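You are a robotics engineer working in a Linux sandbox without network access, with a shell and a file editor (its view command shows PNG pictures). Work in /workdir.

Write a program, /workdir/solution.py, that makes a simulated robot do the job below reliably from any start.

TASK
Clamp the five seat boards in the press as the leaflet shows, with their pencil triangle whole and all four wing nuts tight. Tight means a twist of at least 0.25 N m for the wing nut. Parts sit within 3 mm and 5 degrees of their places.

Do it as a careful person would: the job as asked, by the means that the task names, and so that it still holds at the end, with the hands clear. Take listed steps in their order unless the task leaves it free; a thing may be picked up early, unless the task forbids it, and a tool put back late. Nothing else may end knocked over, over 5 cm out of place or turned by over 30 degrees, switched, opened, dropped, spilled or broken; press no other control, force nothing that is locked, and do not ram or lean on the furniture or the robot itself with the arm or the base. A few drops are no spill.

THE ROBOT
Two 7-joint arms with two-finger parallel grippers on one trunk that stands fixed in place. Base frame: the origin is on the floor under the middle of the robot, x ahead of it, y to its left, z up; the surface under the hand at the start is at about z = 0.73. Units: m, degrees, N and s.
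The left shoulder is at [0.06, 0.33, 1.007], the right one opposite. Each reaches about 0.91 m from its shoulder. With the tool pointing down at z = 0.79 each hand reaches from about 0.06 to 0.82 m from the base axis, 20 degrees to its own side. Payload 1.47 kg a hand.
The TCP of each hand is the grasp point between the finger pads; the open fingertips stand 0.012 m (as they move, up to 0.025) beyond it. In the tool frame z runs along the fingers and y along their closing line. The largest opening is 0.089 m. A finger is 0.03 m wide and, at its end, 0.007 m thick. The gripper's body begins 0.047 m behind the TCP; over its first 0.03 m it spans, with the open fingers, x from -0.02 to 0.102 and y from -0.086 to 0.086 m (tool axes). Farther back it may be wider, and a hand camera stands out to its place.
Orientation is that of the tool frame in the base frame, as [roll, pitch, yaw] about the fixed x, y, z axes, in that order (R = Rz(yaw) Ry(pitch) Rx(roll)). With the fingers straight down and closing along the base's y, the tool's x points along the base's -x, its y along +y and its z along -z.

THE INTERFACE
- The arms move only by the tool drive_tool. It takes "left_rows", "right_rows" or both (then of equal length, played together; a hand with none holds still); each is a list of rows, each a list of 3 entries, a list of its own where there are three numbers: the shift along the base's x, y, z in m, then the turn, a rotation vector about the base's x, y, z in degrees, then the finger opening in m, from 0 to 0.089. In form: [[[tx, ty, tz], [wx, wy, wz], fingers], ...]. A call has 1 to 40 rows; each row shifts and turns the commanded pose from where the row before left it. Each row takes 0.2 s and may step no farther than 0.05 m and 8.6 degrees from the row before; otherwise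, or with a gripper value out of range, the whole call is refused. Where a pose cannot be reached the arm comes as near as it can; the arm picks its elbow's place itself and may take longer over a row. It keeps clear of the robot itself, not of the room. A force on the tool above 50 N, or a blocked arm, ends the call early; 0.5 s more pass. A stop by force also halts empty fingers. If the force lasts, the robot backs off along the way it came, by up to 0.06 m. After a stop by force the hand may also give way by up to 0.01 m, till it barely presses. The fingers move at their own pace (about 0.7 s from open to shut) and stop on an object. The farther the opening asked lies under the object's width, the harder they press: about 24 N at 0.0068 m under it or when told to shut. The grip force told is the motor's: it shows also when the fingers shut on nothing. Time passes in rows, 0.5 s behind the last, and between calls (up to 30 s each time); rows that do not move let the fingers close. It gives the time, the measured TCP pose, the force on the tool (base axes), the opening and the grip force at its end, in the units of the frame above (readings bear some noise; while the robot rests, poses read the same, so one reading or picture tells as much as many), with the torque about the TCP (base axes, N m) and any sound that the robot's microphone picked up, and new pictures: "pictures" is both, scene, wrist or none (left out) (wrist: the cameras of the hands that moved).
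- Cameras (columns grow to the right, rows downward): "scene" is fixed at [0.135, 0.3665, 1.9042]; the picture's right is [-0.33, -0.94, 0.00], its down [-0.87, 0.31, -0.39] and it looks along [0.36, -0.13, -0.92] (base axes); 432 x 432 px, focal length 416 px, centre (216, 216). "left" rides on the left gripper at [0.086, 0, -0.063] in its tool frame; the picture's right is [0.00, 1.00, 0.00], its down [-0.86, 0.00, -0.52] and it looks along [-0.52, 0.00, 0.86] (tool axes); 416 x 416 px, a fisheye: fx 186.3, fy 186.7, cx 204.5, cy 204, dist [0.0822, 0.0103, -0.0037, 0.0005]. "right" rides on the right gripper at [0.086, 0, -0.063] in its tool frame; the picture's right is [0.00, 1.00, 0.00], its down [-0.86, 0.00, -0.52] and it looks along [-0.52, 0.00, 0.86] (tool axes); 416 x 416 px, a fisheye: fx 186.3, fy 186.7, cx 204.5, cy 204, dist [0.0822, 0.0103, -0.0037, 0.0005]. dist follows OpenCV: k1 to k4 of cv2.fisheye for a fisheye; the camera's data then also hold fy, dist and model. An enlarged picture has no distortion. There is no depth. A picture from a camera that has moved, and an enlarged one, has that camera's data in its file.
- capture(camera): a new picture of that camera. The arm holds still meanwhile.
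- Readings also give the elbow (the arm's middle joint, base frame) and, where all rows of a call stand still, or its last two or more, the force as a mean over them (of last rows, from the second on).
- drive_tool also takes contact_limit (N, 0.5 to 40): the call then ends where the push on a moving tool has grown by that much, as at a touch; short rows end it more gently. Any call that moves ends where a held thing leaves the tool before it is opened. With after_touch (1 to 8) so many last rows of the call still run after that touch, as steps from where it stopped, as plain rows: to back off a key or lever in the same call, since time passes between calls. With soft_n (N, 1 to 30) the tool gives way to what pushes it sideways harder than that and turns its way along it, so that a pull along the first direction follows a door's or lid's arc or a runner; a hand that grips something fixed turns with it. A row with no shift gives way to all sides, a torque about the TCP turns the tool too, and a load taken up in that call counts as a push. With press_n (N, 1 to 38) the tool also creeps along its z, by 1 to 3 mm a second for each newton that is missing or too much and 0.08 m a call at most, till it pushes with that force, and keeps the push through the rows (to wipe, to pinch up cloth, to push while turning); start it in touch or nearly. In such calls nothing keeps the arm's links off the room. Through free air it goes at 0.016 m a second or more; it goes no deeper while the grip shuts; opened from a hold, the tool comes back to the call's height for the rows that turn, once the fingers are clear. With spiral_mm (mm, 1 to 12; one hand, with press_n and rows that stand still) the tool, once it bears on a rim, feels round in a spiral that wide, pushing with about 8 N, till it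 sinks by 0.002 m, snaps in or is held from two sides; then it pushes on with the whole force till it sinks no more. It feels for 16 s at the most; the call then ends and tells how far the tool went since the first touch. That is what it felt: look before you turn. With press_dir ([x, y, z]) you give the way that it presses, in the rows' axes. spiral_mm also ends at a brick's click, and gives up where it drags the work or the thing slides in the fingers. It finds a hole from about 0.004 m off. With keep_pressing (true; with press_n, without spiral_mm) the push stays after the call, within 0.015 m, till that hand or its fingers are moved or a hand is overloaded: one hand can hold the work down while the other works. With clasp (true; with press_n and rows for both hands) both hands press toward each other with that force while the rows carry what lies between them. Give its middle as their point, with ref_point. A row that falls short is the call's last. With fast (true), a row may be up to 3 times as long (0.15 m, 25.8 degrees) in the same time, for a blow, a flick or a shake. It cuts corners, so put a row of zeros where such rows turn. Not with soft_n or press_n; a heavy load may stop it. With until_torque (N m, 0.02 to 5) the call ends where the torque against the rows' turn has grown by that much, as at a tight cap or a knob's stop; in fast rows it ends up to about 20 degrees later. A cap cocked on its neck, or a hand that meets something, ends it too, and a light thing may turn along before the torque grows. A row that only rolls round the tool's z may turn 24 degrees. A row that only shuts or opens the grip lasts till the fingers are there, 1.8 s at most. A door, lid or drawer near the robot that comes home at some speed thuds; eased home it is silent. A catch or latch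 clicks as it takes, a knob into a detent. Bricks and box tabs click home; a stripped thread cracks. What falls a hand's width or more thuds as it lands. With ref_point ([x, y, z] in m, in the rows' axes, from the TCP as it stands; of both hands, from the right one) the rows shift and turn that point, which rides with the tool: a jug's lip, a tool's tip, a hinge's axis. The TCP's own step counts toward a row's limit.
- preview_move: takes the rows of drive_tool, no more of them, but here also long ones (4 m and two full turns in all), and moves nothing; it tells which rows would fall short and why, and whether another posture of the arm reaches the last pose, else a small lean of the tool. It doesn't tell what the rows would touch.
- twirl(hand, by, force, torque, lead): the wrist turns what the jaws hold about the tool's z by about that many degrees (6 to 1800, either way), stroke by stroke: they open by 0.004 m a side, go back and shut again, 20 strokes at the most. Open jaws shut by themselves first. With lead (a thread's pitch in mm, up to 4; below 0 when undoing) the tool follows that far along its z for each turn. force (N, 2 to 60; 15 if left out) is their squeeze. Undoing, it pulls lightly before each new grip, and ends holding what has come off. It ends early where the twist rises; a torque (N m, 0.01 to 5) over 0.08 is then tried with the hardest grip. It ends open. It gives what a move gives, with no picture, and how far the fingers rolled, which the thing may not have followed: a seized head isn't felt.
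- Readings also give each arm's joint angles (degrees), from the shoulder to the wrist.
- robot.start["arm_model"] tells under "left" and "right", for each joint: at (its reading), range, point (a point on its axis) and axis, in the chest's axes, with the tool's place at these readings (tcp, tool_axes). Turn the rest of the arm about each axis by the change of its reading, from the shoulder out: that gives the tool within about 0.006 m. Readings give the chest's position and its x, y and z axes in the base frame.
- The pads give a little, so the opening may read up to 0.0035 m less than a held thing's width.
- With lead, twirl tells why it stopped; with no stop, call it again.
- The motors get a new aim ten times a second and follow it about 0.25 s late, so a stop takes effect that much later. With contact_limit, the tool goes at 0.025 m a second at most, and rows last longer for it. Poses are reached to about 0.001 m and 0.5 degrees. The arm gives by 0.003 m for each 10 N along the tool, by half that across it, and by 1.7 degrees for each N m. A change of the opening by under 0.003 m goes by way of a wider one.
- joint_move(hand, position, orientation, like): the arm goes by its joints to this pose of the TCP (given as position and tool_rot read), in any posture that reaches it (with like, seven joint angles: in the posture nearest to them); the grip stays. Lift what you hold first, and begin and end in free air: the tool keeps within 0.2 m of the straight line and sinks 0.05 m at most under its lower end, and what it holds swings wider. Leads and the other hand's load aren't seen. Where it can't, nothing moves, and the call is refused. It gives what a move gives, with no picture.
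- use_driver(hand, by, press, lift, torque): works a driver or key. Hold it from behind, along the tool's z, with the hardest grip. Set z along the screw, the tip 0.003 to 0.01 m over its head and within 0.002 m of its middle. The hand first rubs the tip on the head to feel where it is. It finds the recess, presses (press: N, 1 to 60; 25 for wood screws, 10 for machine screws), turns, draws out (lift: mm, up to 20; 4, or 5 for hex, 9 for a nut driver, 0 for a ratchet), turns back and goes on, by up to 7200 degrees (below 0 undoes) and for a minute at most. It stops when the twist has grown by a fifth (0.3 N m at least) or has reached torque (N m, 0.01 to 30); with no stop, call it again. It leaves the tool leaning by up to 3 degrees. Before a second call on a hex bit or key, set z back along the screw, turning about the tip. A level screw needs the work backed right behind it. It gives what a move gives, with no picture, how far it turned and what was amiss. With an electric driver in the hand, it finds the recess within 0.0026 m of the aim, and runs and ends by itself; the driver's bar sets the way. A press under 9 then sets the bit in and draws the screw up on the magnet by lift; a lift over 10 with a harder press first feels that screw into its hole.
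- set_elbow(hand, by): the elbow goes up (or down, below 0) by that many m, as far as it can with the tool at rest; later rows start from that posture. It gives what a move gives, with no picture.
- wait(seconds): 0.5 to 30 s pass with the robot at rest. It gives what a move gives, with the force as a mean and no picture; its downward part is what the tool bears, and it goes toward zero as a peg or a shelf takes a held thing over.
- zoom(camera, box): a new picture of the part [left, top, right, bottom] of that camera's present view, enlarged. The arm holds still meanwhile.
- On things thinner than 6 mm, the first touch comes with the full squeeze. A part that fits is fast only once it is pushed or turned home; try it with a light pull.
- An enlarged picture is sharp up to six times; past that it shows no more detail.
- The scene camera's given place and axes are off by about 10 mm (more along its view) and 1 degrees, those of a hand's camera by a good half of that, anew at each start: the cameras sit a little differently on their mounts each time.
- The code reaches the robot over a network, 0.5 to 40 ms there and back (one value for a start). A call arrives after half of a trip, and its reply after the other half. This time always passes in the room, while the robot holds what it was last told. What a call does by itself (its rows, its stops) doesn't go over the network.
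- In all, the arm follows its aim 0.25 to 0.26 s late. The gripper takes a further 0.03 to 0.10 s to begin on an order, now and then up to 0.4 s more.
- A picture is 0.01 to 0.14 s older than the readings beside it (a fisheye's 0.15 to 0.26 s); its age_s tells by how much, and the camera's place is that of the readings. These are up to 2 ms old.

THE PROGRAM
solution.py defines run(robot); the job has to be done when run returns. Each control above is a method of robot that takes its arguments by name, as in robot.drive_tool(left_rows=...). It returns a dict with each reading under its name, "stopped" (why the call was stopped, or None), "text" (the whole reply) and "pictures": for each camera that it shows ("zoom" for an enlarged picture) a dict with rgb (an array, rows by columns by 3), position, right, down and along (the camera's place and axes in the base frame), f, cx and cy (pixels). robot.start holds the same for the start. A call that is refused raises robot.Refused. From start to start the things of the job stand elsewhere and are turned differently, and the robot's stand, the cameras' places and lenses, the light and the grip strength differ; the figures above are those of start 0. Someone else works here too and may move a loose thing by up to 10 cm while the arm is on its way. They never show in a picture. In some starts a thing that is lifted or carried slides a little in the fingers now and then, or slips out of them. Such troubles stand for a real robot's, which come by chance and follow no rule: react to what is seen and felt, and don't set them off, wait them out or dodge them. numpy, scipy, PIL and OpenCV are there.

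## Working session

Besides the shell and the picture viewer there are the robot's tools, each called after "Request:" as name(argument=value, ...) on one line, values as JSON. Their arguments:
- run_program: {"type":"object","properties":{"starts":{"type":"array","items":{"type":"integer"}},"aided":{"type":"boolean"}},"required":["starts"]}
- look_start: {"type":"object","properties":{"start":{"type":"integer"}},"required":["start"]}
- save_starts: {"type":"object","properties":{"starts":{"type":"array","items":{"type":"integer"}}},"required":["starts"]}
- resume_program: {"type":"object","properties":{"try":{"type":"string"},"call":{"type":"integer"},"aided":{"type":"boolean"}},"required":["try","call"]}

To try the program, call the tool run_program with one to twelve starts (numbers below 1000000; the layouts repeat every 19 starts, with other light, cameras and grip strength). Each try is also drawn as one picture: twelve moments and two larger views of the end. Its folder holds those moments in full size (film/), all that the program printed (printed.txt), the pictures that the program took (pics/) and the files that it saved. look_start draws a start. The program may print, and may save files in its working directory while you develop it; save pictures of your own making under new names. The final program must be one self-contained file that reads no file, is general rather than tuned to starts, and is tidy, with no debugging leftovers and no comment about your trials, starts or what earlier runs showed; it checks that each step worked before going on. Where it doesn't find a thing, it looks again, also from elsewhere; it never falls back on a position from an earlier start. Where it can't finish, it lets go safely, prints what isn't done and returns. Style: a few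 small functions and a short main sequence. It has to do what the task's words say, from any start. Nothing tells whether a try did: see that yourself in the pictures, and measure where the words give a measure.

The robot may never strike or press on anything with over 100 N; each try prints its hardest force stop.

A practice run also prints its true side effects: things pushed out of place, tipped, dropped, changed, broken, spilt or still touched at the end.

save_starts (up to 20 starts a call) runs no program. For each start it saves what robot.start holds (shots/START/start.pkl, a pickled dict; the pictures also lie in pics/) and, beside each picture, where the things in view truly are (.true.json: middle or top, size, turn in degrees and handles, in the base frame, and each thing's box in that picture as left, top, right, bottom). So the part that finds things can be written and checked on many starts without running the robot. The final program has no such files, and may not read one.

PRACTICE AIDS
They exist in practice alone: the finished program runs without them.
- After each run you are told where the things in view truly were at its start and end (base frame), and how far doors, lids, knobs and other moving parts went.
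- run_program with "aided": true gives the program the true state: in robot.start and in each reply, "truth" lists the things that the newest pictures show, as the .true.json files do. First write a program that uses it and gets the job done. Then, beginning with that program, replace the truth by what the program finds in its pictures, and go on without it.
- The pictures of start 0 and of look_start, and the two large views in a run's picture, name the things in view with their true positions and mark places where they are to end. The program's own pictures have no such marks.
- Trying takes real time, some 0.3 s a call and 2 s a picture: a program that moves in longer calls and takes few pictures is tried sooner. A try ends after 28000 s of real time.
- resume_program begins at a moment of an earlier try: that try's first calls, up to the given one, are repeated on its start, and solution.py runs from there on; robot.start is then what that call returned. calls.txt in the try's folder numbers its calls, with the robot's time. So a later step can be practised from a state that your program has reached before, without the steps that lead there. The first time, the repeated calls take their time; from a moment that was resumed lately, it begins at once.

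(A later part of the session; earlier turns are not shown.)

```bash
cd /workdir; cat src/e_plan.py src/f_work.py
```

```text
# ---------------------------------------------------------------- choosing grips

# A grip has the tool's pose in the part's frame when it holds, and before the fingers shut.
# The two differ where the fingers are to turn the part as they shut.
Grip = collections.namedtuple("Grip", "cost pose approach width opening")
Plan = collections.namedtuple("Plan", "cost hand part grip goal")
PITCHES = (0, 8, -8, 16, -16, 24, 32, 40, 47, 53, 60, 67)


def tip_pose(corner, pitch, opening):
    """The tool, leant about its closing line, with the fingertips' lowest corner at this point."""
    R = turn(Y, -pitch) @ turn(X, 180)
    return Pose(corner + np.copysign(0.016, pitch) * R[:, 0] - fingertip(opening) * R[:, 2], R)


def pad_corner(kind, pitch, depth):
    """Where the pads' lowest corner goes on a part, so that they hold it about its middle."""
    slope, side = np.radians(abs(pitch)), np.copysign(1, pitch)
    if kind is NUT:
        back = 0.016 + 0.01 * slope
        return np.array([-side * back * np.cos(slope), 0,
                         0.0128 + 0.0085 * np.tan(slope) - back * np.sin(slope)])
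    return np.array([-side * 0.016 * np.cos(slope) / (1 + abs(pitch) / 10), 0, kind.size[2] - depth])


def pad_span(kind, corner, pitch, depth):
    """From where to where along a part the pads lie beside it."""
    slope = np.radians(abs(pitch)) + 1e-6
    span = np.array([-depth * np.tan(slope), min(0.032 * np.cos(slope), depth / np.tan(slope))])
    span = np.clip(corner[0] + np.copysign(1, pitch) * span, -kind.size[0] / 2, kind.size[0] / 2)
    return np.array([-0.02, 0.02]) if kind is NUT else span


@functools.cache
def grips(kind):
    """The ways to hold a part that stands upright, cheapest first."""
    length, width = kind.size[:2]
    sides = {0: width, 180: width}
    shifts, skews, depths = [0], [0], [0.012, 0.007]
    if kind is WASHER:
        sides, depths = dict.fromkeys(range(0, 360, 15), width), [0.0065]
    elif kind is NUT:
        sides, skews, depths = {0: 0.004, 180: 0.004}, [0, 15, -15, 30, -30, 45, -45], [0]
    elif kind is WEDGE:
        sides |= {90: length, 270: length}
        shifts, skews, depths = [0, 0.02, -0.02], [0, 12, -12, 24, -24, 34, -34, 42, -42], [0.018, 0.032]
    else:
        shifts = np.linspace(-1, 1, 11) * (length / 2 - 0.03)
    found = []
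    for (side, width), pitch, shift, skew, depth, slack in itertools.product(
            sides.items(), PITCHES, shifts, skews, depths, (0.018, 0.009)):
        corner = pad_corner(kind, pitch, depth) + shift * X
        span = pad_span(kind, corner, pitch, depth)
        spread = kind.size[1] if kind is NUT else width / np.cos(np.radians(skew))
        opening = spread + slack + np.ptp(span) * abs(np.sin(np.radians(skew)))
        if opening <= WIDE_OPEN + 1e-6 and not (side % 180 and shift):
            cost = abs(pitch) / (30 if length > 0.05 else 15) + abs(shift) / 0.08 + abs(skew) / 8
            cost += 0.3 * (slack < 0.01) + 0.4 * (depth != depths[0]) + 2 * (width > 0.06)
            cost += length / 2 - shift > 0.118 + 0.002 * pitch
            around = turn(Z, side)
            pose = Pose(R=around) @ tip_pose(corner, pitch, width)
            approach = pose.turned(turn(Z, skew), span.mean() * around[:, 0]) if skew else pose
            found.append(Grip(cost, pose, approach, width, min(opening, WIDE_OPEN)))
    return sorted(found, key=lambda grip: grip.cost)


def turning_grips(part, rest):
    """Grips from any side that suit a part both as it lies and as it is to rest, cheapest first.
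    A nut that lies on its hub has one wing down; it is gripped level and from straight above."""
    kind, found = part.kind, []
    on_hub = kind is NUT and abs(part.pose.R[2, 2]) < 0.3
    level = Pose(R=turn(Z, on_hub * wrap(bearing(part.pose.R[2]) - 90, 180)))
    lying = part.pose @ level
    floor = part.pose(kind.edges[:, :2])[..., 2].min()
    middle, ends = WING_TIP if kind is NUT else kind.middle, max(kind.size[0] / 2 - 0.022, 0)
    for axis, width in zip(np.eye(3), kind.size[:1] if kind is NUT else kind.size):
        if width > 0.082 or abs(lying.R[2] @ axis) > 0.65 or abs(rest.R[2] @ axis) > 0.1:
            continue
        shifts = {0} if axis[0] else set(np.linspace(-ends, ends, 7))
        for y, angle in itertools.product((axis, -axis), range(0, 360, 5)):
            z = turn(y, angle) @ np.roll(axis, 1)
            R = np.array([np.cross(y, z), y, z]).T
            pitches = np.array([bearing((pose.R @ R)[2, ::-2] * (-1, 1)) for pose in (lying, rest)])
            if pitches.min() < -36 or pitches.max() > 68 or on_hub and abs(pitches[0]) > 3:
                continue
            for shift, slack in itertools.product(shifts, (0.018, 0.009)):
                for depth, aside in PAD_SPOTS:
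                    pose = Pose(middle + shift * X + R @ (aside, 0, depth - fingertip(width)), R)
                    if (lowest_point(lying @ pose, width) > floor and lowest_point(rest @ pose, width) > 0
                            and gaps(hand_boxes(pose, width)[6:], [kind.box(Pose())])[0] > 0.006):
                        cost = (pitches ** 2).sum() / 5000 + 0.002 / depth + abs(shift) / 0.3 + 0.003 / slack
                        found.append(Grip(cost, pose, level @ pose, width, min(width + slack, WIDE_OPEN)))
                        break
    return sorted(found, key=lambda grip: grip.cost)


PAD_SPOTS = sorted(itertools.product((0.003, 0.005, 0.007, 0.008, 0.012), (0, 0.005, -0.005, 0.009, -0.009, 0.012, -0.012)),
                   key=lambda spot: -min(spot[0], 0.0155 - abs(spot[1])))


def grips_as_it_lies(part):
    return turning_grips(part, part.kind.rests[part.rest]) if part.rest else grips(part.kind)


def blocked(pose, openings, boxes, margin=0.0025):
    """Whether the hand would come too near to the table or to one of the boxes."""
    if lowest_point(pose, openings[0]) < TABLE + margin - 0.001:
        return True
    hand = [box for opening in openings for box in hand_boxes(pose, opening)]
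    return bool(boxes) and gaps(hand, boxes).min() < margin


def picks(bench, hand, part, choice, boxes=None):
    """The grips of the choice with which this hand can take the part from where it lies."""
    boxes = bench.boxes(part) if boxes is None else boxes
    for grip in choice:
        pose = part.pose @ grip.approach
        if (hand.reaches(pose) and not any(pose.is_near(failed, 0.008, 20) for failed in bench.failed_grips)
                and not blocked(pose.shifted(0.002 * Z), [grip.width, grip.opening], boxes)):
            yield grip


def can_slide(part, pull, boxes):
    """Whether nothing stands in the way of a part that moves by this pull."""
    way = [part.kind.box(part.pose.shifted(s * pull + 0.003 * Z)) for s in np.linspace(0, 1, 9)[1:]]
    return (gaps(way, boxes) > np.minimum(gaps([part.box], boxes), 0) - 0.002).all()


def way_out(bench, part):
    """The least pull aside after which a part can be lifted, or None if it is buried."""
    boxes = bench.boxes(part)
    pulls = [length * turn(Z, angle) @ X for length in (0.01, 0.02) for angle in range(0, 360, 45)]
    return next((pull for pull in [0 * X] + pulls if can_slide(part, pull, boxes)
                 and can_slide(Part(part.kind, part.pose.shifted(pull)), 0.05 * Z, boxes)), None)


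def puts(bench, hand, kind, grip, goals, boxes):
    """Of the goals, the one to which the hand most easily brings a part in this grip, or None."""
    ways = []
    for goal in goals:
        on_stud = kind is NUT and goal.p[2] > TABLE + 0.06
        poses = [goal.shifted(0.002 * Z) @ spin @ grip.pose for spin in (NUT_STROKE if on_stud else [Pose()])]
        if all(hand.reaches(pose) for pose in poses + [poses[0].shifted(0.03 * Z)]):
            ways.append((hand.strain(poses[len(poses) // 2]), goal, poses))
    for cost, goal, poses in sorted(ways, key=lambda way: way[0]):
        if not any(blocked(pose, [release_opening(kind, grip)], boxes) for pose in poses):
            return cost, goal
    return None


NUT_STROKE = [Pose(R=turn(Z, -angle)) for angle in (0, 30, 60)]


def release_opening(kind, grip):
    return min(max(grip.width, kind.size[1] * (kind is NUT)) + 0.006, WIDE_OPEN)


def square_grips(kind):
    return [grip for grip in grips(kind) if grip.approach is grip.pose and grip.width < 0.06]


def final_plans(bench, parts, goals, choice, leeway=0.7):
    """For each hand, the grips of the choice that can bring one of the parts to one of the goals
    and that are not much worse than the best."""
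    plans, boxes = [], bench.boxes(*parts)
    for grip in choice:
        if plans and grip.cost > plans[0].cost + leeway:
            break
        for hand in bench.hands:
            way = puts(bench, hand, parts[0].kind, grip, goals, boxes)
            if way:
                plans.append(Plan(grip.cost + way[0], hand, None, grip, way[1]))
    return plans


def turning_plans(bench, part):
    """The ways to set a part down in a better rest; a small one may drop the last bit."""
    drops = (0, 0.003, 0.006, 0.01) if part.kind.size[0] < 0.05 else (0,)
    for rest, drop in itertools.product(part.kind.rests[:part.rest], drops):
        rest = rest.shifted(drop * Z)
        choice = turning_grips(part, rest)
        if choice:
            places = itertools.islice(free_places(bench, part, rest), 0, 40, 8)
            return final_plans(bench, [part], sum(places, []), choice, 0)
    return []


def direct_plan(bench, parts, finals):
    """The cheapest way to take one of the parts straight to its goal, or None."""
    plans = [final._replace(part=part, cost=final.cost + final.hand.strain(part.pose @ final.grip.approach))
             for part in parts if way_out(bench, part) is not None for final in finals]
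    return next((plan for plan in sorted(plans, key=lambda plan: plan.cost)
                 if any(picks(bench, plan.hand, plan.part, [plan.grip]))), None)


def free_places(bench, part, rest, keep_off=()):
    """Poses on the table where the part would rest well clear of everything, nearest first."""
    boxes = bench.boxes(part) + list(keep_off)
    spots = [np.array([x, y, TABLE]) for x in np.arange(0.3, 0.7, 0.04) for y in np.arange(-0.4, 0.63, 0.04)]
    handy = (part.pose.p + 2 * np.array([0.43, bench.press.p[1], TABLE])) / 3
    for spot in sorted(spots, key=lambda spot: np.linalg.norm(spot - handy)):
        poses = [flat(*spot, yaw) @ rest for yaw in range(0, 360, 30)]
        poses = [pose for pose in poses if (bench.has_room(part.kind.box(pose).corners()).all()
                                            and gaps([part.kind.box(pose)], boxes).min() > 0.028)]
        if poses:
            yield poses


def relay_plan(bench, part, finals=None, keep_off=()):
    """A way to set the part down elsewhere, such that one of the final grips can take it on."""
    choice = [] if way_out(bench, part) is None else grips_as_it_lies(part)
    firsts = sorted(((hand, grip) for hand in bench.hands
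                     for grip in itertools.islice(picks(bench, hand, part, choice), 8)),
                    key=lambda first: first[1].cost + first[0].strain(part.pose @ first[1].approach))
    boxes, stand_in = bench.boxes(part), Part(part.kind, part.pose)
    for poses in free_places(bench, part, part.kind.rests[part.rest], keep_off) if firsts else ():
        plans = []
        for pose in poses:
            stand_in.pose = pose
            onward = [final.cost + final.hand.strain(pose @ final.grip.pose) for final in finals or ()
                      if final.hand.stretch(pose @ final.grip.pose) < ARM_SPAN - 0.02
                      and any(picks(bench, final.hand, stand_in, [final.grip], boxes))]
            for hand, grip in firsts if onward or not finals else ():
                way = puts(bench, hand, part.kind, grip, [pose], boxes)
                if way:
                    plans.append(Plan(grip.cost + way[0] + min(onward, default=0), hand, part, grip, pose))
                    break
        if plans:
            return min(plans, key=lambda plan: plan.cost)
    return None
# ---------------------------------------------------------------- taking and setting down

def still_there(bench, hand, part, shift=0.008, least=0.72, most=0.02):
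    """Look at a part once more on the way to it, in case it has been moved."""
    before = part.pose
    if part.rest or not sighted(bench, hand, part, shift, least) or not part.pose.is_near(before, most, 180):
        part.pose = before
        if not part.certain:
            raise Trouble(f"the {part.kind.name} is not where it was")


def leave(bench, hand, part, shift):
    """See that a part lies where it was left. One that is not upright stays in doubt."""
    if part.lies_on_table():
        if not sighted(bench, hand, part, shift):
            raise Trouble(f"the {part.kind.name} does not lie as it was left")
        bench.handled = None


class Hold:
    """A part in a hand. `held` is the part's pose in the tool's frame."""

    def __init__(self, bench, plan):
        self.bench, self.hand, self.part, self.grip = bench, plan.hand, plan.part, plan.grip
        self.held, self.tries = plan.grip.pose.inverse(), 1

    @property
    def pose(self):
        return self.hand.pose @ self.held

    def tool_for(self, pose):
        return pose @ self.held.inverse()

    def holds(self):
        return self.grip.width * 0.5 < self.hand.width < self.grip.width + 0.004

    def check(self):
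        if not self.holds():
            raise Trouble(f"the {self.part.kind.name} is not in the fingers")

    def take(self):
        bench, hand, part, grip = self.bench, self.hand, self.part, self.grip
        bench.handled = part
        bench.use(hand)
        across = (part.pose @ grip.approach).R[:, 1]
        up = unit(Z - across[2] * across)
        travel(bench, hand, within_reach(hand, (part.pose @ grip.approach).shifted(0.05 * up)), grip.opening)
        still_there(bench, hand, part)
        goal = part.pose @ grip.approach
        bench.failed_grips.append(goal)
        hand.settle(goal.shifted(0.02 * up))
        if not hand.feel(goal, limit=4) and hand.pose.p[2] > goal.p[2] + 0.003:
            raise Trouble(f"something is in the way of the {part.kind.name}")
        still_there(bench, hand, part, 0.004, 0.45, 0.004)
        if not hand.stopped and np.linalg.norm((part.pose @ grip.approach).p - hand.pose.p) > 0.0015:
            hand.settle(part.pose @ grip.approach, 0.0015)
        hand.fingers(0)
        self.check()
        bench.failed_grips.pop()
        pull = way_out(bench, part)
        across = hand.pose.R[:, 1]
        squared = Rotation.align_vectors(across, part.pose.R @ grip.pose.R[:, 1])[0].as_matrix()
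        part.pose = part.pose.turned(squared, part.middle)
        part.pose = part.pose.shifted(across * ((hand.pose.p - part.middle) @ across))
        self.held, bench.hold, part.certain = hand.pose.inverse() @ part.pose, self, False
        if pull is not None and pull.any():
            hand.feel(hand.pose.shifted(pull + 0.002 * Z), limit=8)

    def look(self):
        """See whether the part has slid in the fingers, and note how it sits now."""
        self.check()
        hand, kind = self.hand, self.part.kind
        pinch, down = (fingertip(hand.width) - 0.005) * Z, unit(-Z @ hand.pose.R * (1, 0, 1))

        def sitting(n):
            slid = n[0] * down + n[1] * np.cross(Y, down)
            return hand.pose @ self.held.turned(turn(Y, n[2]), pinch).shifted(slid)

        views = close_ups(hand, kind, self.pose, 0.016)
        pose, score = locate(views, kind, sitting, (0.012, 0.0015, min(15, 1.5 / kind.size[0])), trust=1)
        moved = np.concatenate([Edges(view, kind.shape, self.pose, 0.001).shift(pose) for view in views])
        seen = hand.pose.inverse() @ pose
        log('   in hand', round(score, 2), mm(pose.p - self.pose.p), turn_between(self.held.R, seen.R).round(2), 'moved', mm(np.abs(moved).max()), flush_fit('hand'))
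        if score > SEEN and np.abs(moved).max() > 0.001:
            self.held = hand.pose.inverse() @ pose

    def bring(self, pose, above=0.02):
        """Carry the part over this pose, see how it sits, and bring it exactly there."""
        travel(self.bench, self.hand, self.tool_for(pose.shifted(above * Z)), None, self.part, self.held)
        if self.part.kind is not NUT:
            self.look()
        self.hand.settle(self.tool_for(pose))

    def lower(self, goal, limit, step=0.003):
        """Lower the part till it touches. Returns how far above the goal it is then."""
        self.hand.feel(self.tool_for(goal.shifted(-0.003 * Z)), limit=limit, step=step)
        self.check()
        log('   lowered', mm(self.pose.p - goal.p), self.hand.force)
        return self.pose.p[2] - goal.p[2]

    def release(self, opening):
        self.part.pose, self.bench.hold = self.pose, None
        self.hand.fingers(opening)
        self.hand.move(within_reach(self.hand, self.hand.pose.shifted(0.03 * Z)))


def set_down(hold, goal):
    bench, part = hold.bench, hold.part
    hold.bring(goal.shifted(0.008 * Z))
    if hold.lower(goal.shifted(-0.004 * Z), 3) > 0.012:
        raise Trouble(f"something lies under the {part.kind.name}")
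    hold.release(hold.grip.opening)
    part.pose = goal.shifted((part.pose.p - goal.p) * (1, 1, 0))
    leave(bench, hold.hand, part, 0.006)


def can_stroke(hand, pose, along, boxes):
    """Whether the shut fingers can come down to this pose and go along from it."""
    return all(hand.reaches(way) and not blocked(way, [0], boxes, 0.001)
               for way in (pose, pose.shifted(along), pose.shifted(0.02 * Z)))


def drag_plan(bench, part, pull, boxes):
    """A hand and a pose on top of the part from which it can draw the part by this pull."""
    half = part.kind.size / 2
    room, top = np.maximum(half - 0.012, 0) * (0.5, 1, 0), np.abs(part.pose.R[2]) @ half * Z
    hands = sorted(bench.hands, key=lambda hand: np.linalg.norm(hand.shoulder - part.middle))
    for step, spin, pitches, hand in itertools.product(
            np.arange(0, 0.06, 0.006), (0, 45, -45, 90, -90), ((0, 8, 16), (24, 32, 40, 47, 53, 58)), hands):
        spot = part.middle + top + part.pose.R @ np.clip(step * unit(pull) @ part.pose.R, -room, room)
        for pitch in pitches:
            pose = flat(*spot, hand.arm_bearing(spot) + spin) @ tip_pose(-0.016 / (1 + pitch / 10) * X, pitch, 0)
            if can_stroke(hand, pose, pull, boxes):
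                return hand, pose, pull
    return None


def drag(bench, part, hand, pose, pull):
    """Draw a part along, with the fingertips on its top."""
    log('DRAG', part.kind.name, show(part.pose), mm(pull), np.degrees(np.arccos(min(1, -pose.R[2, 2]))).round())
    bench.handled = part
    bench.use(hand)
    travel(bench, hand, within_reach(hand, pose.shifted(0.04 * Z)), 0.0)
    before = part.pose
    still_there(bench, hand, part)
    pose, part.certain = pose.shifted(part.pose.p - before.p), False
    hand.move(pose.shifted(0.008 * Z))
    hand.feel(pose.shifted(-0.004 * Z), limit=2, step=0.002)
    log('   touch', mm(hand.pose.p - pose.p), hand.force)
    hand.drive([hand.pose] * 3 + hand.route(hand.pose.shifted(pull), step=0.006), press_n=7, press_dir=[0, 0, -1])
    log('   dragged', mm(hand.pose.p - pose.p), hand.force)
    hand.shift(0.04 * Z)
    part.pose = part.pose.shifted(pull)
    leave(bench, hand, part, 0.015)


def relay(bench, plan):
    hold = Hold(bench, plan)
    hold.take()
    set_down(hold, plan.goal)


def bring_nearer(bench, part, finals, keep_off=(), depth=0):
    """Make one move that brings a part closer to being gripped. Returns whether there was one."""
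    plan = relay_plan(bench, part, finals, keep_off)
    if plan:
        log('RELAY', desc(plan), show(plan.goal))
        relay(bench, plan)
        return True
    standing, choice = bench.boxes(*bench.loose()), grips_as_it_lies(part)
    others = [other for other in bench.loose() if other is not part]
    needed = [box for hand in bench.hands
              for grip in itertools.islice(picks(bench, hand, part, choice, standing), 1)
              for box in hand_boxes(part.pose @ grip.approach, grip.opening)]
    inward = min((hand.shoulder - part.pose.p for hand in bench.hands), key=np.linalg.norm) * (1, 1, 0)
    pull = 0.05 * unit(inward)
    far = not needed and np.linalg.norm(inward) > 0.62
    way = far and can_slide(part, pull, standing) and drag_plan(bench, part, pull, standing)
    if way:
        needed = [box for s in (0, 0.5, 1) for box in hand_boxes(way[1].shifted(s * pull), 0.0)
                  + [part.kind.box(part.pose.shifted(1.4 * s * pull))]]
    blockers = [other for other in others if needed and gaps(needed, [other.box])[0] < 0.005
                or not can_slide(part, 0.05 * Z, [other.box])]
    if way and not blockers:
        drag(bench, part, *way)
        return True
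    return (depth < 3 and any(bring_nearer(bench, other, None, [*keep_off, *needed], depth + 1) for other in blockers)
            or not depth and loosen(bench, part))


def loosen(bench, part):
    """Draw a part that leans or is hemmed in to where it can be gripped, or else to where it
    lies freer and nearer. Returns whether there was a way."""
    boxes, choice = bench.boxes(part), grips_as_it_lies(part)

    def merit(pull):
        moved = Part(part.kind, part.pose.shifted(0.8 * pull))
        beyond = min(np.linalg.norm((hand.shoulder - moved.middle)[:2]) for hand in bench.hands) - 0.6
        return (any(any(picks(bench, hand, moved, choice, boxes)) for hand in bench.hands)
                + min(gaps([moved.box], boxes).min(), 0.02) - max(beyond, 0) - 0.08 * np.linalg.norm(pull))

    if merit(0 * X) > 0.5 and way_out(bench, part) is not None:
        return False
    pulls = [length * turn(Z, angle) @ bench.press.R[:, 0]
             for length in (0.02, 0.04, 0.07, 0.12) for angle in range(0, 360, 30)]
    pulls = [pull for pull in pulls if can_slide(part, pull, boxes) and bench.has_room(part.middle + pull)]
    for pull in sorted(pulls, key=merit, reverse=True):
        way = drag_plan(bench, part, pull, boxes)
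        if way:
            drag(bench, part, *way)
            return True
    return False


def fetch(bench, parts, goals):
    """Get one of the parts into a hand that can bring it to one of the goals."""
    finals = final_plans(bench, parts, goals, square_grips(parts[0].kind))
    if not finals:
        raise Trouble(f"there is no room to bring the {parts[0].kind.name} in")
    for _ in range(8):
        plan = direct_plan(bench, parts, finals)
        if plan:
            log('TAKE', desc(plan), show(plan.goal))
            hold = Hold(bench, plan)
            hold.take()
            return hold, plan.goal
        nearest = sorted(parts, key=lambda part: min(np.linalg.norm(part.pose.p - hand.shoulder)
                                                     for hand in bench.hands))
        if not any(bring_nearer(bench, part, finals) for part in nearest):
            break
    raise Trouble(f"no {parts[0].kind.name} is within reach")
```

```bash
cd /workdir; cat src/g_steps.py src/i_main.py src/z_dev.py src/x_main.py
```

```text
# ---------------------------------------------------------------- the steps of the leaflet

def press_for(bench, hand, pose):
    """A pose at the press, as this hand's own camera places the press."""
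    return hand.press @ bench.press.inverse() @ pose


def part_at(bench, kind, goals):
    """The part of this kind that has been put at one of the goals, or has fallen there, or None."""
    bench.goals = goals
    return next((part for part in bench.parts if part.kind is kind and (
        part.lies_at(goals) or part.placed and np.linalg.norm(part.pose.p - goals[0].p) < 0.06)), None)


def put_in(bench, kind, goals, way_in):
    """Fetch a part, put it at one of the goals in the given way, and see that it is there."""
    hold, goal = fetch(bench, at_hand(bench, kind), goals)
    part, goal = hold.part, press_for(bench, hold.hand, goal)
    for _ in range(3):
        if way_in(hold, goal):
            hold.release(release_opening(kind, hold.grip))
            part.pose, part.hand = goal, hold.hand
            if not sighted(bench, hold.hand, part, 0.005, 0.45) or not part.lies_at([goal], 0.004):
                raise Trouble(f"the {kind.name} is not seen in its place")
            bench.handled = None
            return part
        hold.check()
    raise Trouble(f"the {kind.name} does not go into its place")


def lay(bench, kind, places, way_in):
    goals = [bench.press @ place for place in places]
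    part = part_at(bench, kind, goals) or put_in(bench, kind, goals, way_in)
    part.place(goals[0].p[2])


def into_tray(hold, goal):
    """Dip the board's near end into the tray, draw it to the wall, and lower the far end."""
    goal = goal @ Pose(-0.0012 * X)
    tilted = goal.turned(turn(-goal.R[:, 1], 4), goal(-0.11 * X)).shifted(0.003 * Z)
    hold.bring(tilted.shifted(0.007 * X + 0.014 * Z))
    way = [tilted.shifted(0.007 * X), tilted, goal.shifted(0.003 * Z)]
    return hold.hand.feel(*map(hold.tool_for, way), limit=18, step=0.003) and hold.lower(goal, 5) < 0.0035


def into_gap(hold, goal):
    hold.bring(goal.shifted(0.024 * Z))
    return hold.lower(goal, 15, 0.002) < 0.002


def over_stud(hold, goal):
    """Lower the part's hole over the stud, feeling round for it if the part bears on the tip."""
    on_tip = goal.shifted((TABLE + STUD_TOP - goal.p[2]) * Z)
    hold.bring(on_tip.shifted(0.006 * Z))
    if hold.part.kind is BAR:
        find_both_studs(hold, on_tip.shifted(-0.007 * Z))
    if hold.lower(goal, 4) < 0.01:
        return True
    hold.hand.drive([hold.hand.pose] * 3, press_n=8, press_dir=[0, 0, -1], spiral_mm=4)
    log('   spiral', mm(hold.pose.p - goal.p), hold.hand.force)
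    return hold.lower(hold.pose.shifted((goal.p[2] - hold.pose.p[2]) * Z), 6) < 0.01


def find_both_studs(hold, dipped):
    """Dip the bar on to the studs. An end that bears on its stud's tip is swung to and fro about
    the other stud, so that it drops in."""
    hand, free = hold.hand, hold.hand.torque
    hand.move(hold.tool_for(dipped), step=0.003)
    for swing in (0.8, 1.4):
        tipping = (hand.torque - free) @ dipped.R[:, 1]
        log('   dipped', round(tipping, 3), hand.force, mm(hold.pose.p - dipped.p), turn_between(dipped.R, hold.pose.R).round(1))
        if abs(tipping) > 0.1:
            other = dipped(np.sign(tipping) * STUDS[0][1] * X)
            angles = swing * np.sin(np.linspace(0, 2 * np.pi, 21))
            hand.move(*[hold.tool_for(dipped.turned(turn(Z, angle), other)) for angle in angles])


def board_home(bench, kind):
    return bench.press @ flat(0, TRAY[1] / 2 - sum(BOARD_WIDTHS[:BOARDS.index(kind)]) - kind.size[1] / 2, FLOOR)


def lay_board(bench, kind, following):
    """Lay a board into the tray, a little to the right of its home, and push it home."""
    if not any(part.placed and part.kind is following for part in bench.parts):
        home, gap = board_home(bench, kind), 0.016 if following is WEDGE else 0.024
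        part = (part_at(bench, kind, [home @ Pose(-y * Y) for y in np.arange(0, 0.2, 0.002)])
                or put_in(bench, kind, [home @ Pose(-gap * Y)], into_tray))
        part.place(home.p[2])
        close_gap(bench, part, home)


def close_gap(bench, part, home):
    """Push a board in the tray to the left, against the wall or the board before it."""
    for tries_left in (3, 2, 1, 0):
        gap = -home.inverse()(part.pose.p)[1]
        if gap < 0.0012:
            return
        if not tries_left or not push_board(bench, part, home, gap):
            break
    raise Trouble(f"{part.kind.name} does not slide home")


def push_board(bench, part, home, gap):
    """Push with the shut fingers, in the tray or over its rim. Returns whether the board is seen then."""
    left, beside = home.R[:, 1], -gap - part.kind.size[1] / 2 - 0.021
    hands = sorted(bench.hands, key=lambda hand: hand is not part.hand)
    for height, hand in itertools.product((0.005, RIM - FLOOR + 0.002), hands):
        pose = Pose(home((0, beside, height + fingertip(0))), tool_axes(home.yaw - 90 * hand.side))
        if can_stroke(hand, pose, (gap + 0.005) * left, bench.boxes(part)):
            break
    else:
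        return False
    bench.use(hand)
    travel(bench, hand, pose.shifted(0.02 * Z), 0.0)
    hand.feel(pose, pose.shifted((gap + 0.025) * left), limit=6, step=0.003)
    log('   pushed', hand.name, mm(hand.pose.p - pose.p - (gap + 0.005) * left), hand.force)
    part.pose = home.shifted(np.clip((hand.pose.p - pose.p) @ left - gap - 0.006, -gap, 0) * left)
    hand.shift(-0.003 * left)
    travel(bench, hand, within_reach(hand, Pose(home((0, -0.06, 0.11)), hand.pose.R)), 0.07)
    seen = sighted(bench, hand, part, 0.005, 0.5)
    part.pose = bench.press @ hand.press.inverse() @ part.pose
    log('   gap', mm(home.inverse()(part.pose.p)))
    return seen


# ---------------------------------------------------------------- the wing nuts

def screwed(pose, stud, degrees):
    """The pose, turned clockwise about the stud and lowered as the thread leads."""
    return pose.turned(turn(Z, -degrees), stud).shifted(-degrees / 360 * PITCH * Z)


def wring(hand, stud, degrees, step, **options):
    """Turn the tool about the stud, as far as the arm can follow. Returns how far it went."""
    before = hand.heading
    poses = (screwed(hand.pose, stud, angle) for angle in range(step, degrees + 1, step))
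    hand.drive(list(itertools.takewhile(hand.reaches, poses)), **options)
    log('   wring', degrees, round(before - hand.heading, 1), 'twist', round(twist(hand, stud), 3), hand.torque, hand.force, hand.width, mm(hand.pose.p - stud))
    return before - hand.heading


def twist(hand, stud):
    """The torque with which the hand turns the nut on this stud."""
    return hand.torque[2] + np.cross(hand.pose.p - stud, hand.force)[2]


def start_nut(bench, goals, perched):
    """Turn a wing nut on to the stud till it holds against a light pull."""
    hold, goal = fetch(bench, [perched], [perched.pose]) if perched else fetch(bench, at_hand(bench, NUT), goals)
    hand, nut = hold.hand, hold.part
    goal = press_for(bench, hand, flat(*goals[0].p, goal.yaw))
    if not perched:
        hold.bring(goal.shifted(0.01 * Z), 0.005)
    for _ in range(3):
        hold.lower(goal.shifted(-0.001 * Z), 2.5, 0.002)
        hand.drive([hand.pose] * 3, press_n=6, press_dir=[0, 0, -1], spiral_mm=3)
        log('   spiral', mm(hold.pose.p - goal.p), hand.force, hand.stopped)
        wring(hand, goal.p, 50, 5, press_n=4, press_dir=[0, 0, -1])
        seated = hand.pose
        hand.feel(seated.shifted(0.006 * Z), limit=12, step=0.002)
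        log('   pull', mm(hold.pose.p - goal.p), mm(hand.pose.p - seated.p), hand.force)
        hold.check()
        if hand.pose.p[2] < seated.p[2] + 0.0012:
            nut.pose = flat(*goal.p[:2], goal.p[2] - 0.0015, hold.pose.yaw)
            nut.placed, nut.hand, bench.hold = True, hand, None
            hand.fingers(CLEAR_OF_WINGS)
            return nut
        hand.settle(hold.tool_for(goal.shifted(0.008 * Z)))
    raise Trouble("the wing nut does not take the thread")


def astride(bench, nut, spare):
    """Put the open fingers astride a nut's wings, leaning the hand only as its reach demands.
    Returns that pose of the tool and how far the wrist can turn the nut from there."""
    hand = nut.hand
    arm = hand.arm_bearing(nut.pose.p)
    ahead = 30 + wrap(nut.pose.yaw - arm - 30, 180)
    for lean in range(0, 36, 2):
        R = tool_axes(arm + ahead, turn(Z, arm) @ (0, -lean, 0))
        height = 0.0168 + 0.0085 * np.tan(np.radians(lean))
        pose = Pose(nut.pose.p + height * Z - (fingertip(0.01) - 0.004) * R[:, 2], R)
        if hand.stretch(pose) < ARM_SPAN - spare:
            break
    if np.linalg.norm(hand.pose.p - pose.p) > 0.02:
        bench.use(hand)
        travel(bench, hand, pose.shifted(0.02 * Z), CLEAR_OF_WINGS)
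    if not hand.pose.is_near(pose, 0.003, 5):
        hand.settle(pose)
    return pose, min(ahead + 90, 180)


def rolls(pose, degrees):
    return [pose @ Pose(R=turn(Z, angle)) for angle in np.linspace(0, degrees, int(abs(degrees) / 23) + 2)[1:]]


def run_down(bench, nut):
    """Spin a nut nearly down to its washer, half a turn at a time, in a loose grip."""
    hand, play = nut.hand, 14
    while (left := (nut.pose.p[2] - TABLE - NUT_SEAT) / PITCH * 360 - 60) > 1:
        bench.handled = nut
        start, room = astride(bench, nut, 0.008)
        stroke = min(left, room)
        forth = rolls(start, stroke + play)
        back = rolls(forth[-1], -180 - play) if stroke < left else []
        openings = [CLEAR_OF_WINGS] + [0.011] * (len(forth) + 3) + [CLEAR_OF_WINGS] * 20
        nut.pose = screwed(nut.pose, nut.pose.p, stroke)
        if not hand.drive([start] * 2 + forth + forth[-1:] * 3 + back + back[-1:], openings):
            raise Trouble(f"the {hand.name} hand was stopped: {hand.stopped}")
    if bench.handled is nut:
        hand.shift(0.03 * Z)
        reckoned = nut.pose
        if not sighted(bench, hand, nut, 0.002, 0.45):
            raise Trouble("the wing nut is not seen down on its washer")
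        nut.pose, bench.handled = reckoned, None


def screw_on(bench, stud):
    goals = [bench.press @ flat(*stud, STUD_TOP - 0.001, yaw) for yaw in range(0, 360, 10)]
    nut = part_at(bench, NUT, goals)
    run_down(bench, nut if nut and nut.placed else start_nut(bench, goals, nut))


def tighten(bench, nut):
    """Turn a nut on by a quarter turn at most. Returns whether it was tight already."""
    hand, stud, bench.handled = nut.hand, nut.pose.p, nut
    hand.settle(astride(bench, nut, 0.03)[0], 0.001)
    hand.fingers(0)
    log('   clamp', hand.width, hand.force, hand.torque)
    if not 0.002 < hand.width < 0.012:
        raise Trouble("the wing nut is not between the fingers")
    turned = wring(hand, stud, 90, 3, until_torque=float(max(TIGHT - twist(hand, stud), 0.12)))
    tight = bool(hand.stopped) and turned < 15
    nut.pose = screwed(nut.pose, stud, turned)
    hand.fingers(CLEAR_OF_WINGS)
    bench.handled = None
    return tight


def tighten_all(bench):
    """Go round the nuts till four in a row are tight, so that the bars come down level."""
    nuts = sorted((part for part in bench.parts if part.kind is NUT), key=lambda nut: nut.hand.name)
    in_a_row = 0
    for nut in nuts * 10:
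        in_a_row = in_a_row + 1 if tighten(bench, nut) else 0
        if in_a_row == len(nuts):
            return
    raise Trouble("the wing nuts do not get tight")


def assemble(bench):
    """Do the leaflet's steps in their order, passing over those that are done."""
    for kind, following in itertools.pairwise(BOARDS + [WEDGE]):
        lay_board(bench, kind, following)
    lay(bench, WEDGE, [flat(0, (WEDGE.size[1] - TRAY[1]) / 2, FLOOR, yaw) for yaw in (0, 180)], into_gap)
    for x in (0.075, -0.075):
        lay(bench, BAR, [flat(x, 0, FLOOR + 0.02, yaw) for yaw in (90, -90)], over_stud)
    for stud in STUDS:
        lay(bench, WASHER, [flat(*stud, FLOOR + 0.046, yaw) for yaw in range(0, 360, 10)], over_stud)
    for stud in STUDS:
        screw_on(bench, stud)
    tighten_all(bench)
# ---------------------------------------------------------------- the job

def attempt(robot, step, *arguments):
    """Run a step. Returns what went wrong, or None."""
    try:
        step(*arguments)
    except (Trouble, robot.Refused) as trouble:
        log('TROUBLE', trouble, '@', where(trouble))
        return str(trouble)
    return None


def do_job(bench, after_trouble):
    if after_trouble:
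        let_go(bench)
    if not all(hand.press for hand in bench.hands):
        get_bearings(bench)
        find_parts(bench, STOCK, surveys())
    elif after_trouble:
        take_stock(bench)
    assemble(bench)


def report(bench, trouble):
    placed = collections.Counter(part.kind for part in bench.parts if part.placed)
    left = [kind.name for kind in (collections.Counter(STOCK) - placed).elements()]
    print(f"Not finished: {trouble}.")
    print(f"Not yet in place: {', '.join(left) or 'nothing'}. The wing nuts are not yet tight.")


def run(robot):
    bench, troubles = Bench(robot), []
    while trouble := attempt(robot, do_job, bench, bool(troubles)):
        troubles.append(trouble)
        if len(troubles) == 40 or troubles[-6:] == [trouble] * 6:
            report(bench, trouble)
            break
    for _ in range(3):
        attempt(robot, let_go, bench)
    for hand in bench.hands:
        attempt(robot, park, bench, hand)
# ---- development hooks
import pickle, time, traceback, os
np.set_printoptions(precision=4, suppress=True, linewidth=200)
DEV = dict(calls=0, clock=0, truth={}, bench=None, views=[])
LOGF = open('log.txt', 'w'); JOINTS = open('joints.txt', 'w')
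def log(*a):
    print(f"[{DEV['calls']} {DEV['clock']:.0f}s]", *a, file=LOGF, flush=True)
class Spy:
    def __init__(self, robot):
        self.r = robot; self.start = robot.start; self.Refused = robot.Refused
    def __getattr__(self, name):
        f = getattr(self.r, name)
        def call(**k):
            out = f(**k); DEV['calls'] += 1; DEV['clock'] = out.get('clock', DEV['clock'])
            T = out.get('truth')
            if T: DEV['last'] = T['things'] if isinstance(T, dict) else T
            if out.get('stopped'): log('   stop:', out['stopped'][:90].replace('the force on the tool changed by as much as was asked', 'touch'))
            if name in ('drive_tool', 'joint_move'):
                h = k.get('hand') or ('left' if 'left_rows' in k else 'right')
                print(DEV['calls'], h, out[h + '_position'], out[h + '_tool_rot'], out[h + '_joint angles'], out[h + '_width'], file=JOINTS, flush=True)
                for line in out['text'].split('\n'):
                    if 'out of reach' in line or 'sound' in line or 'heard' in line: log('   NOTE', line[:200])
            for key in out:
                if 'sound' in key and out[key]: log('   sound:', out[key])
            return out
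        return call
def mm(v): return np.round(np.asarray(v) * 1000, 1).tolist()
def show(p): return f"{mm(p.p)} yaw {p.yaw:.1f} tilt {np.degrees(np.arccos(min(1, abs(p.R[2, 2])))):.1f}"
def drawn(v, shape, pose, boxes=()):
    im = v.rgb.copy()
    e = pose(shape.edges(pose.inverse()(v.eye))); e = e[v.sees(e, boxes).all(1)]
    for a, b in v.project(e):
        cv2.line(im, tuple(((a * .75 + b * .25) * 16).astype(int)), tuple(((a * .25 + b * .75) * 16).astype(int)), (255, 0, 255), 1, cv2.LINE_AA, 4)
    return im
def save_fit(tag, views, kind, pose, score, boxes=()):
    os.makedirs('fits', exist_ok=True)
    im = np.hstack([drawn(v, kind.shape, pose, boxes) for v in views])
    cv2.imwrite(f"fits/{DEV['calls']:04d}_{tag}_{kind.name.replace(' ', '')}_{score:.2f}.jpg", im[..., ::-1])
def hook(name, after):
    f = globals()[name]
    def g(*a, **k):
        out = f(*a, **k); after(out, *a, **k); return out
    globals()[name] = g
def _located(out, views, kind, model, spans, boxes=(), trust=0):
    DEV['views'].append((DEV['calls'], views, kind, out, boxes))
hook('locate', _located)
def flush_fit(tag):
    if DEV['views']:
        c, views, kind, out, boxes = max([v for v in DEV['views'] if v[2] is DEV['views'][-1][2]], key=lambda v: v[3][1])
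        save_fit(tag, views, kind, *out, boxes); DEV['views'].clear()
        return f'{kind.name} {out[1]:.2f} {show(out[0])}'
hook('examine', lambda out, bench, hand, kind, pose: log('examine', flush_fit('ex')))
hook('sighted', lambda out, bench, hand, part, *a, **k: log('sighted', out, flush_fit('si')))
hook('calibrate', lambda out, bench, hand, press: log('calibrate', hand.name, round(out, 2), show(hand.press), mm(hand.mount)))
hook('survey', lambda out, bench, hand, spot, heading=0: log('survey', hand.name, spot, heading, len(bench.parts)))
def dump(bench, name):
    state = dict(parts=[(p.kind.name, p.pose.p, p.pose.R, p.placed) for p in bench.parts],
                 fixtures=[(b.pose.p, b.pose.R, b.half) for b in bench.fixtures], press=(bench.press.p, bench.press.R),
                 hands=[(h.mount, h.press.p, h.press.R, h.shoulder, h.lens.__dict__ | dict(tool=(h.lens.tool.p, h.lens.tool.R))) for h in bench.hands], calls=DEV['calls'])
    os.makedirs('state', exist_ok=True); pickle.dump(state, open(f'state/{name}.pkl', 'wb'))
def desc(p):
    g = p.grip
    return f"{p.part.kind.name} {p.hand.name} pitch {np.degrees(np.arcsin(g.pose.R[2,0])):.0f} at {mm(g.pose.p)} open {g.opening:.3f} skew {np.linalg.norm(turn_between(g.pose.R, g.approach.R)):.0f} from {show(p.part.pose)}"
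def restore(robot, path):
    s = pickle.load(open(path, 'rb')); start = dict(robot.start)
    first = pickle.load(open('/workdir/shots/0/start.pkl', 'rb'))
    start['arm_model'] = first['arm_model']; start['pictures'] = first['pictures']; start.setdefault('chest position', first['chest position'])
    spy = Spy(robot); spy.start = start
    b = Bench(spy); DEV['calls'] = s['calls']; b.press = Pose(*s['press'])
    b.fixtures = [Box(Pose(p, R), -h, h) for p, R, h in s['fixtures']]
    kinds = {k.name: k for k in STOCK}
    for n, p, R, placed in s['parts']:
        b.parts.append(Part(kinds[n], Pose(p, R))); b.parts[-1].placed = placed
    for h, (m, p, R, sh, lens) in zip(b.hands, s['hands']):
        h.mount, h.press, h.shoulder = m, Pose(p, R), sh
        h.lens.__dict__.update(lens); h.lens.tool = Pose(*lens['tool']); h.green = greenest(h.lens.rgb); h.lens.green = h.green; h.opening = min(h.width, WIDE_OPEN)
    return b
def where(e):
    bench = DEV['bench']
    if bench.fixtures and all(h.press for h in bench.hands): dump(bench, f"t{DEV['calls']}")
    print('T', sum(p.placed for p in bench.parts), 'F' if 'forced' in str(e) else 'SLIP' if 'left the tool' in str(e) else str(e).replace('the ', '')[:36], end='; ')
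    DEV['n'] = DEV.get('n', 0) + 1
    if DEV['n'] > 16 or DEV['clock'] > 4500: raise RuntimeError('dev cap')
    return ' '.join(f.name for f in traceback.extract_tb(e.__traceback__)[2:])
START = int(os.getcwd().split('start')[-1].split('/')[0]) if 'start' in os.getcwd() else 0
RNG = np.random.default_rng(START)
_drive = Hand.drive
def dropping_drive(self, poses, openings=None, **options):
    hold = DEV['bench'].hold
    if hold and not hasattr(hold, 'fate'):
        hold.fate = RNG.random() < DEV.get('rate', {}).get(hold.part.kind.name.split()[0], 0) and DEV.get('budget', 0) > 0
    if hold and hold.fate and self.opening == 0 and len(poses) > 12 and not options:
        k = max(3, int(RNG.uniform(0.5, 1.0) * len(poses))); hold.fate = False; DEV['budget'] -= 1
        w = self.width + 0.005
        _drive(self, poses[:k + 1], [0] * (k - 1) + [w] * 2)
        _drive(self, [self.pose] * 3, [0] * 3)
        self.stopped = 'the held thing left the tool (forced)'; log('FORCED DROP', show(hold.pose))
        return False
    return _drive(self, poses, openings, **options)
Hand.drive = dropping_drive
_part_at = part_at
def part_at(bench, kind, goals):
    part = _part_at(bench, kind, goals)
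    if not part:
        k = sum(p.placed for p in bench.parts); dump(bench, f'step{k}'); log('STEP', k, kind.name)
    return part
_Bench = Bench
def Bench(robot):
    DEV['bench'] = _Bench(robot); return DEV['bench']
hook('tighten_all', lambda out, bench: (dump(bench, 'end'), print('done', DEV['clock'])))
def _count(*a):
    DEV['hunts'] = DEV.get('hunts', 0) + 1
    if DEV['hunts'] > 28: raise RuntimeError('hunt cap')
hook('hunt', _count)
_run = run
def run(robot):
    if 1000 <= START < 2000:
        DEV.update(budget=7, rate=dict(board=0.2, wedge=0.5, bar=0.4, washer=0.3, wing=0.4))
    try:
        _run(Spy(robot))
    except Exception as e:
        log(traceback.format_exc()); print('ERR', repr(e))
```

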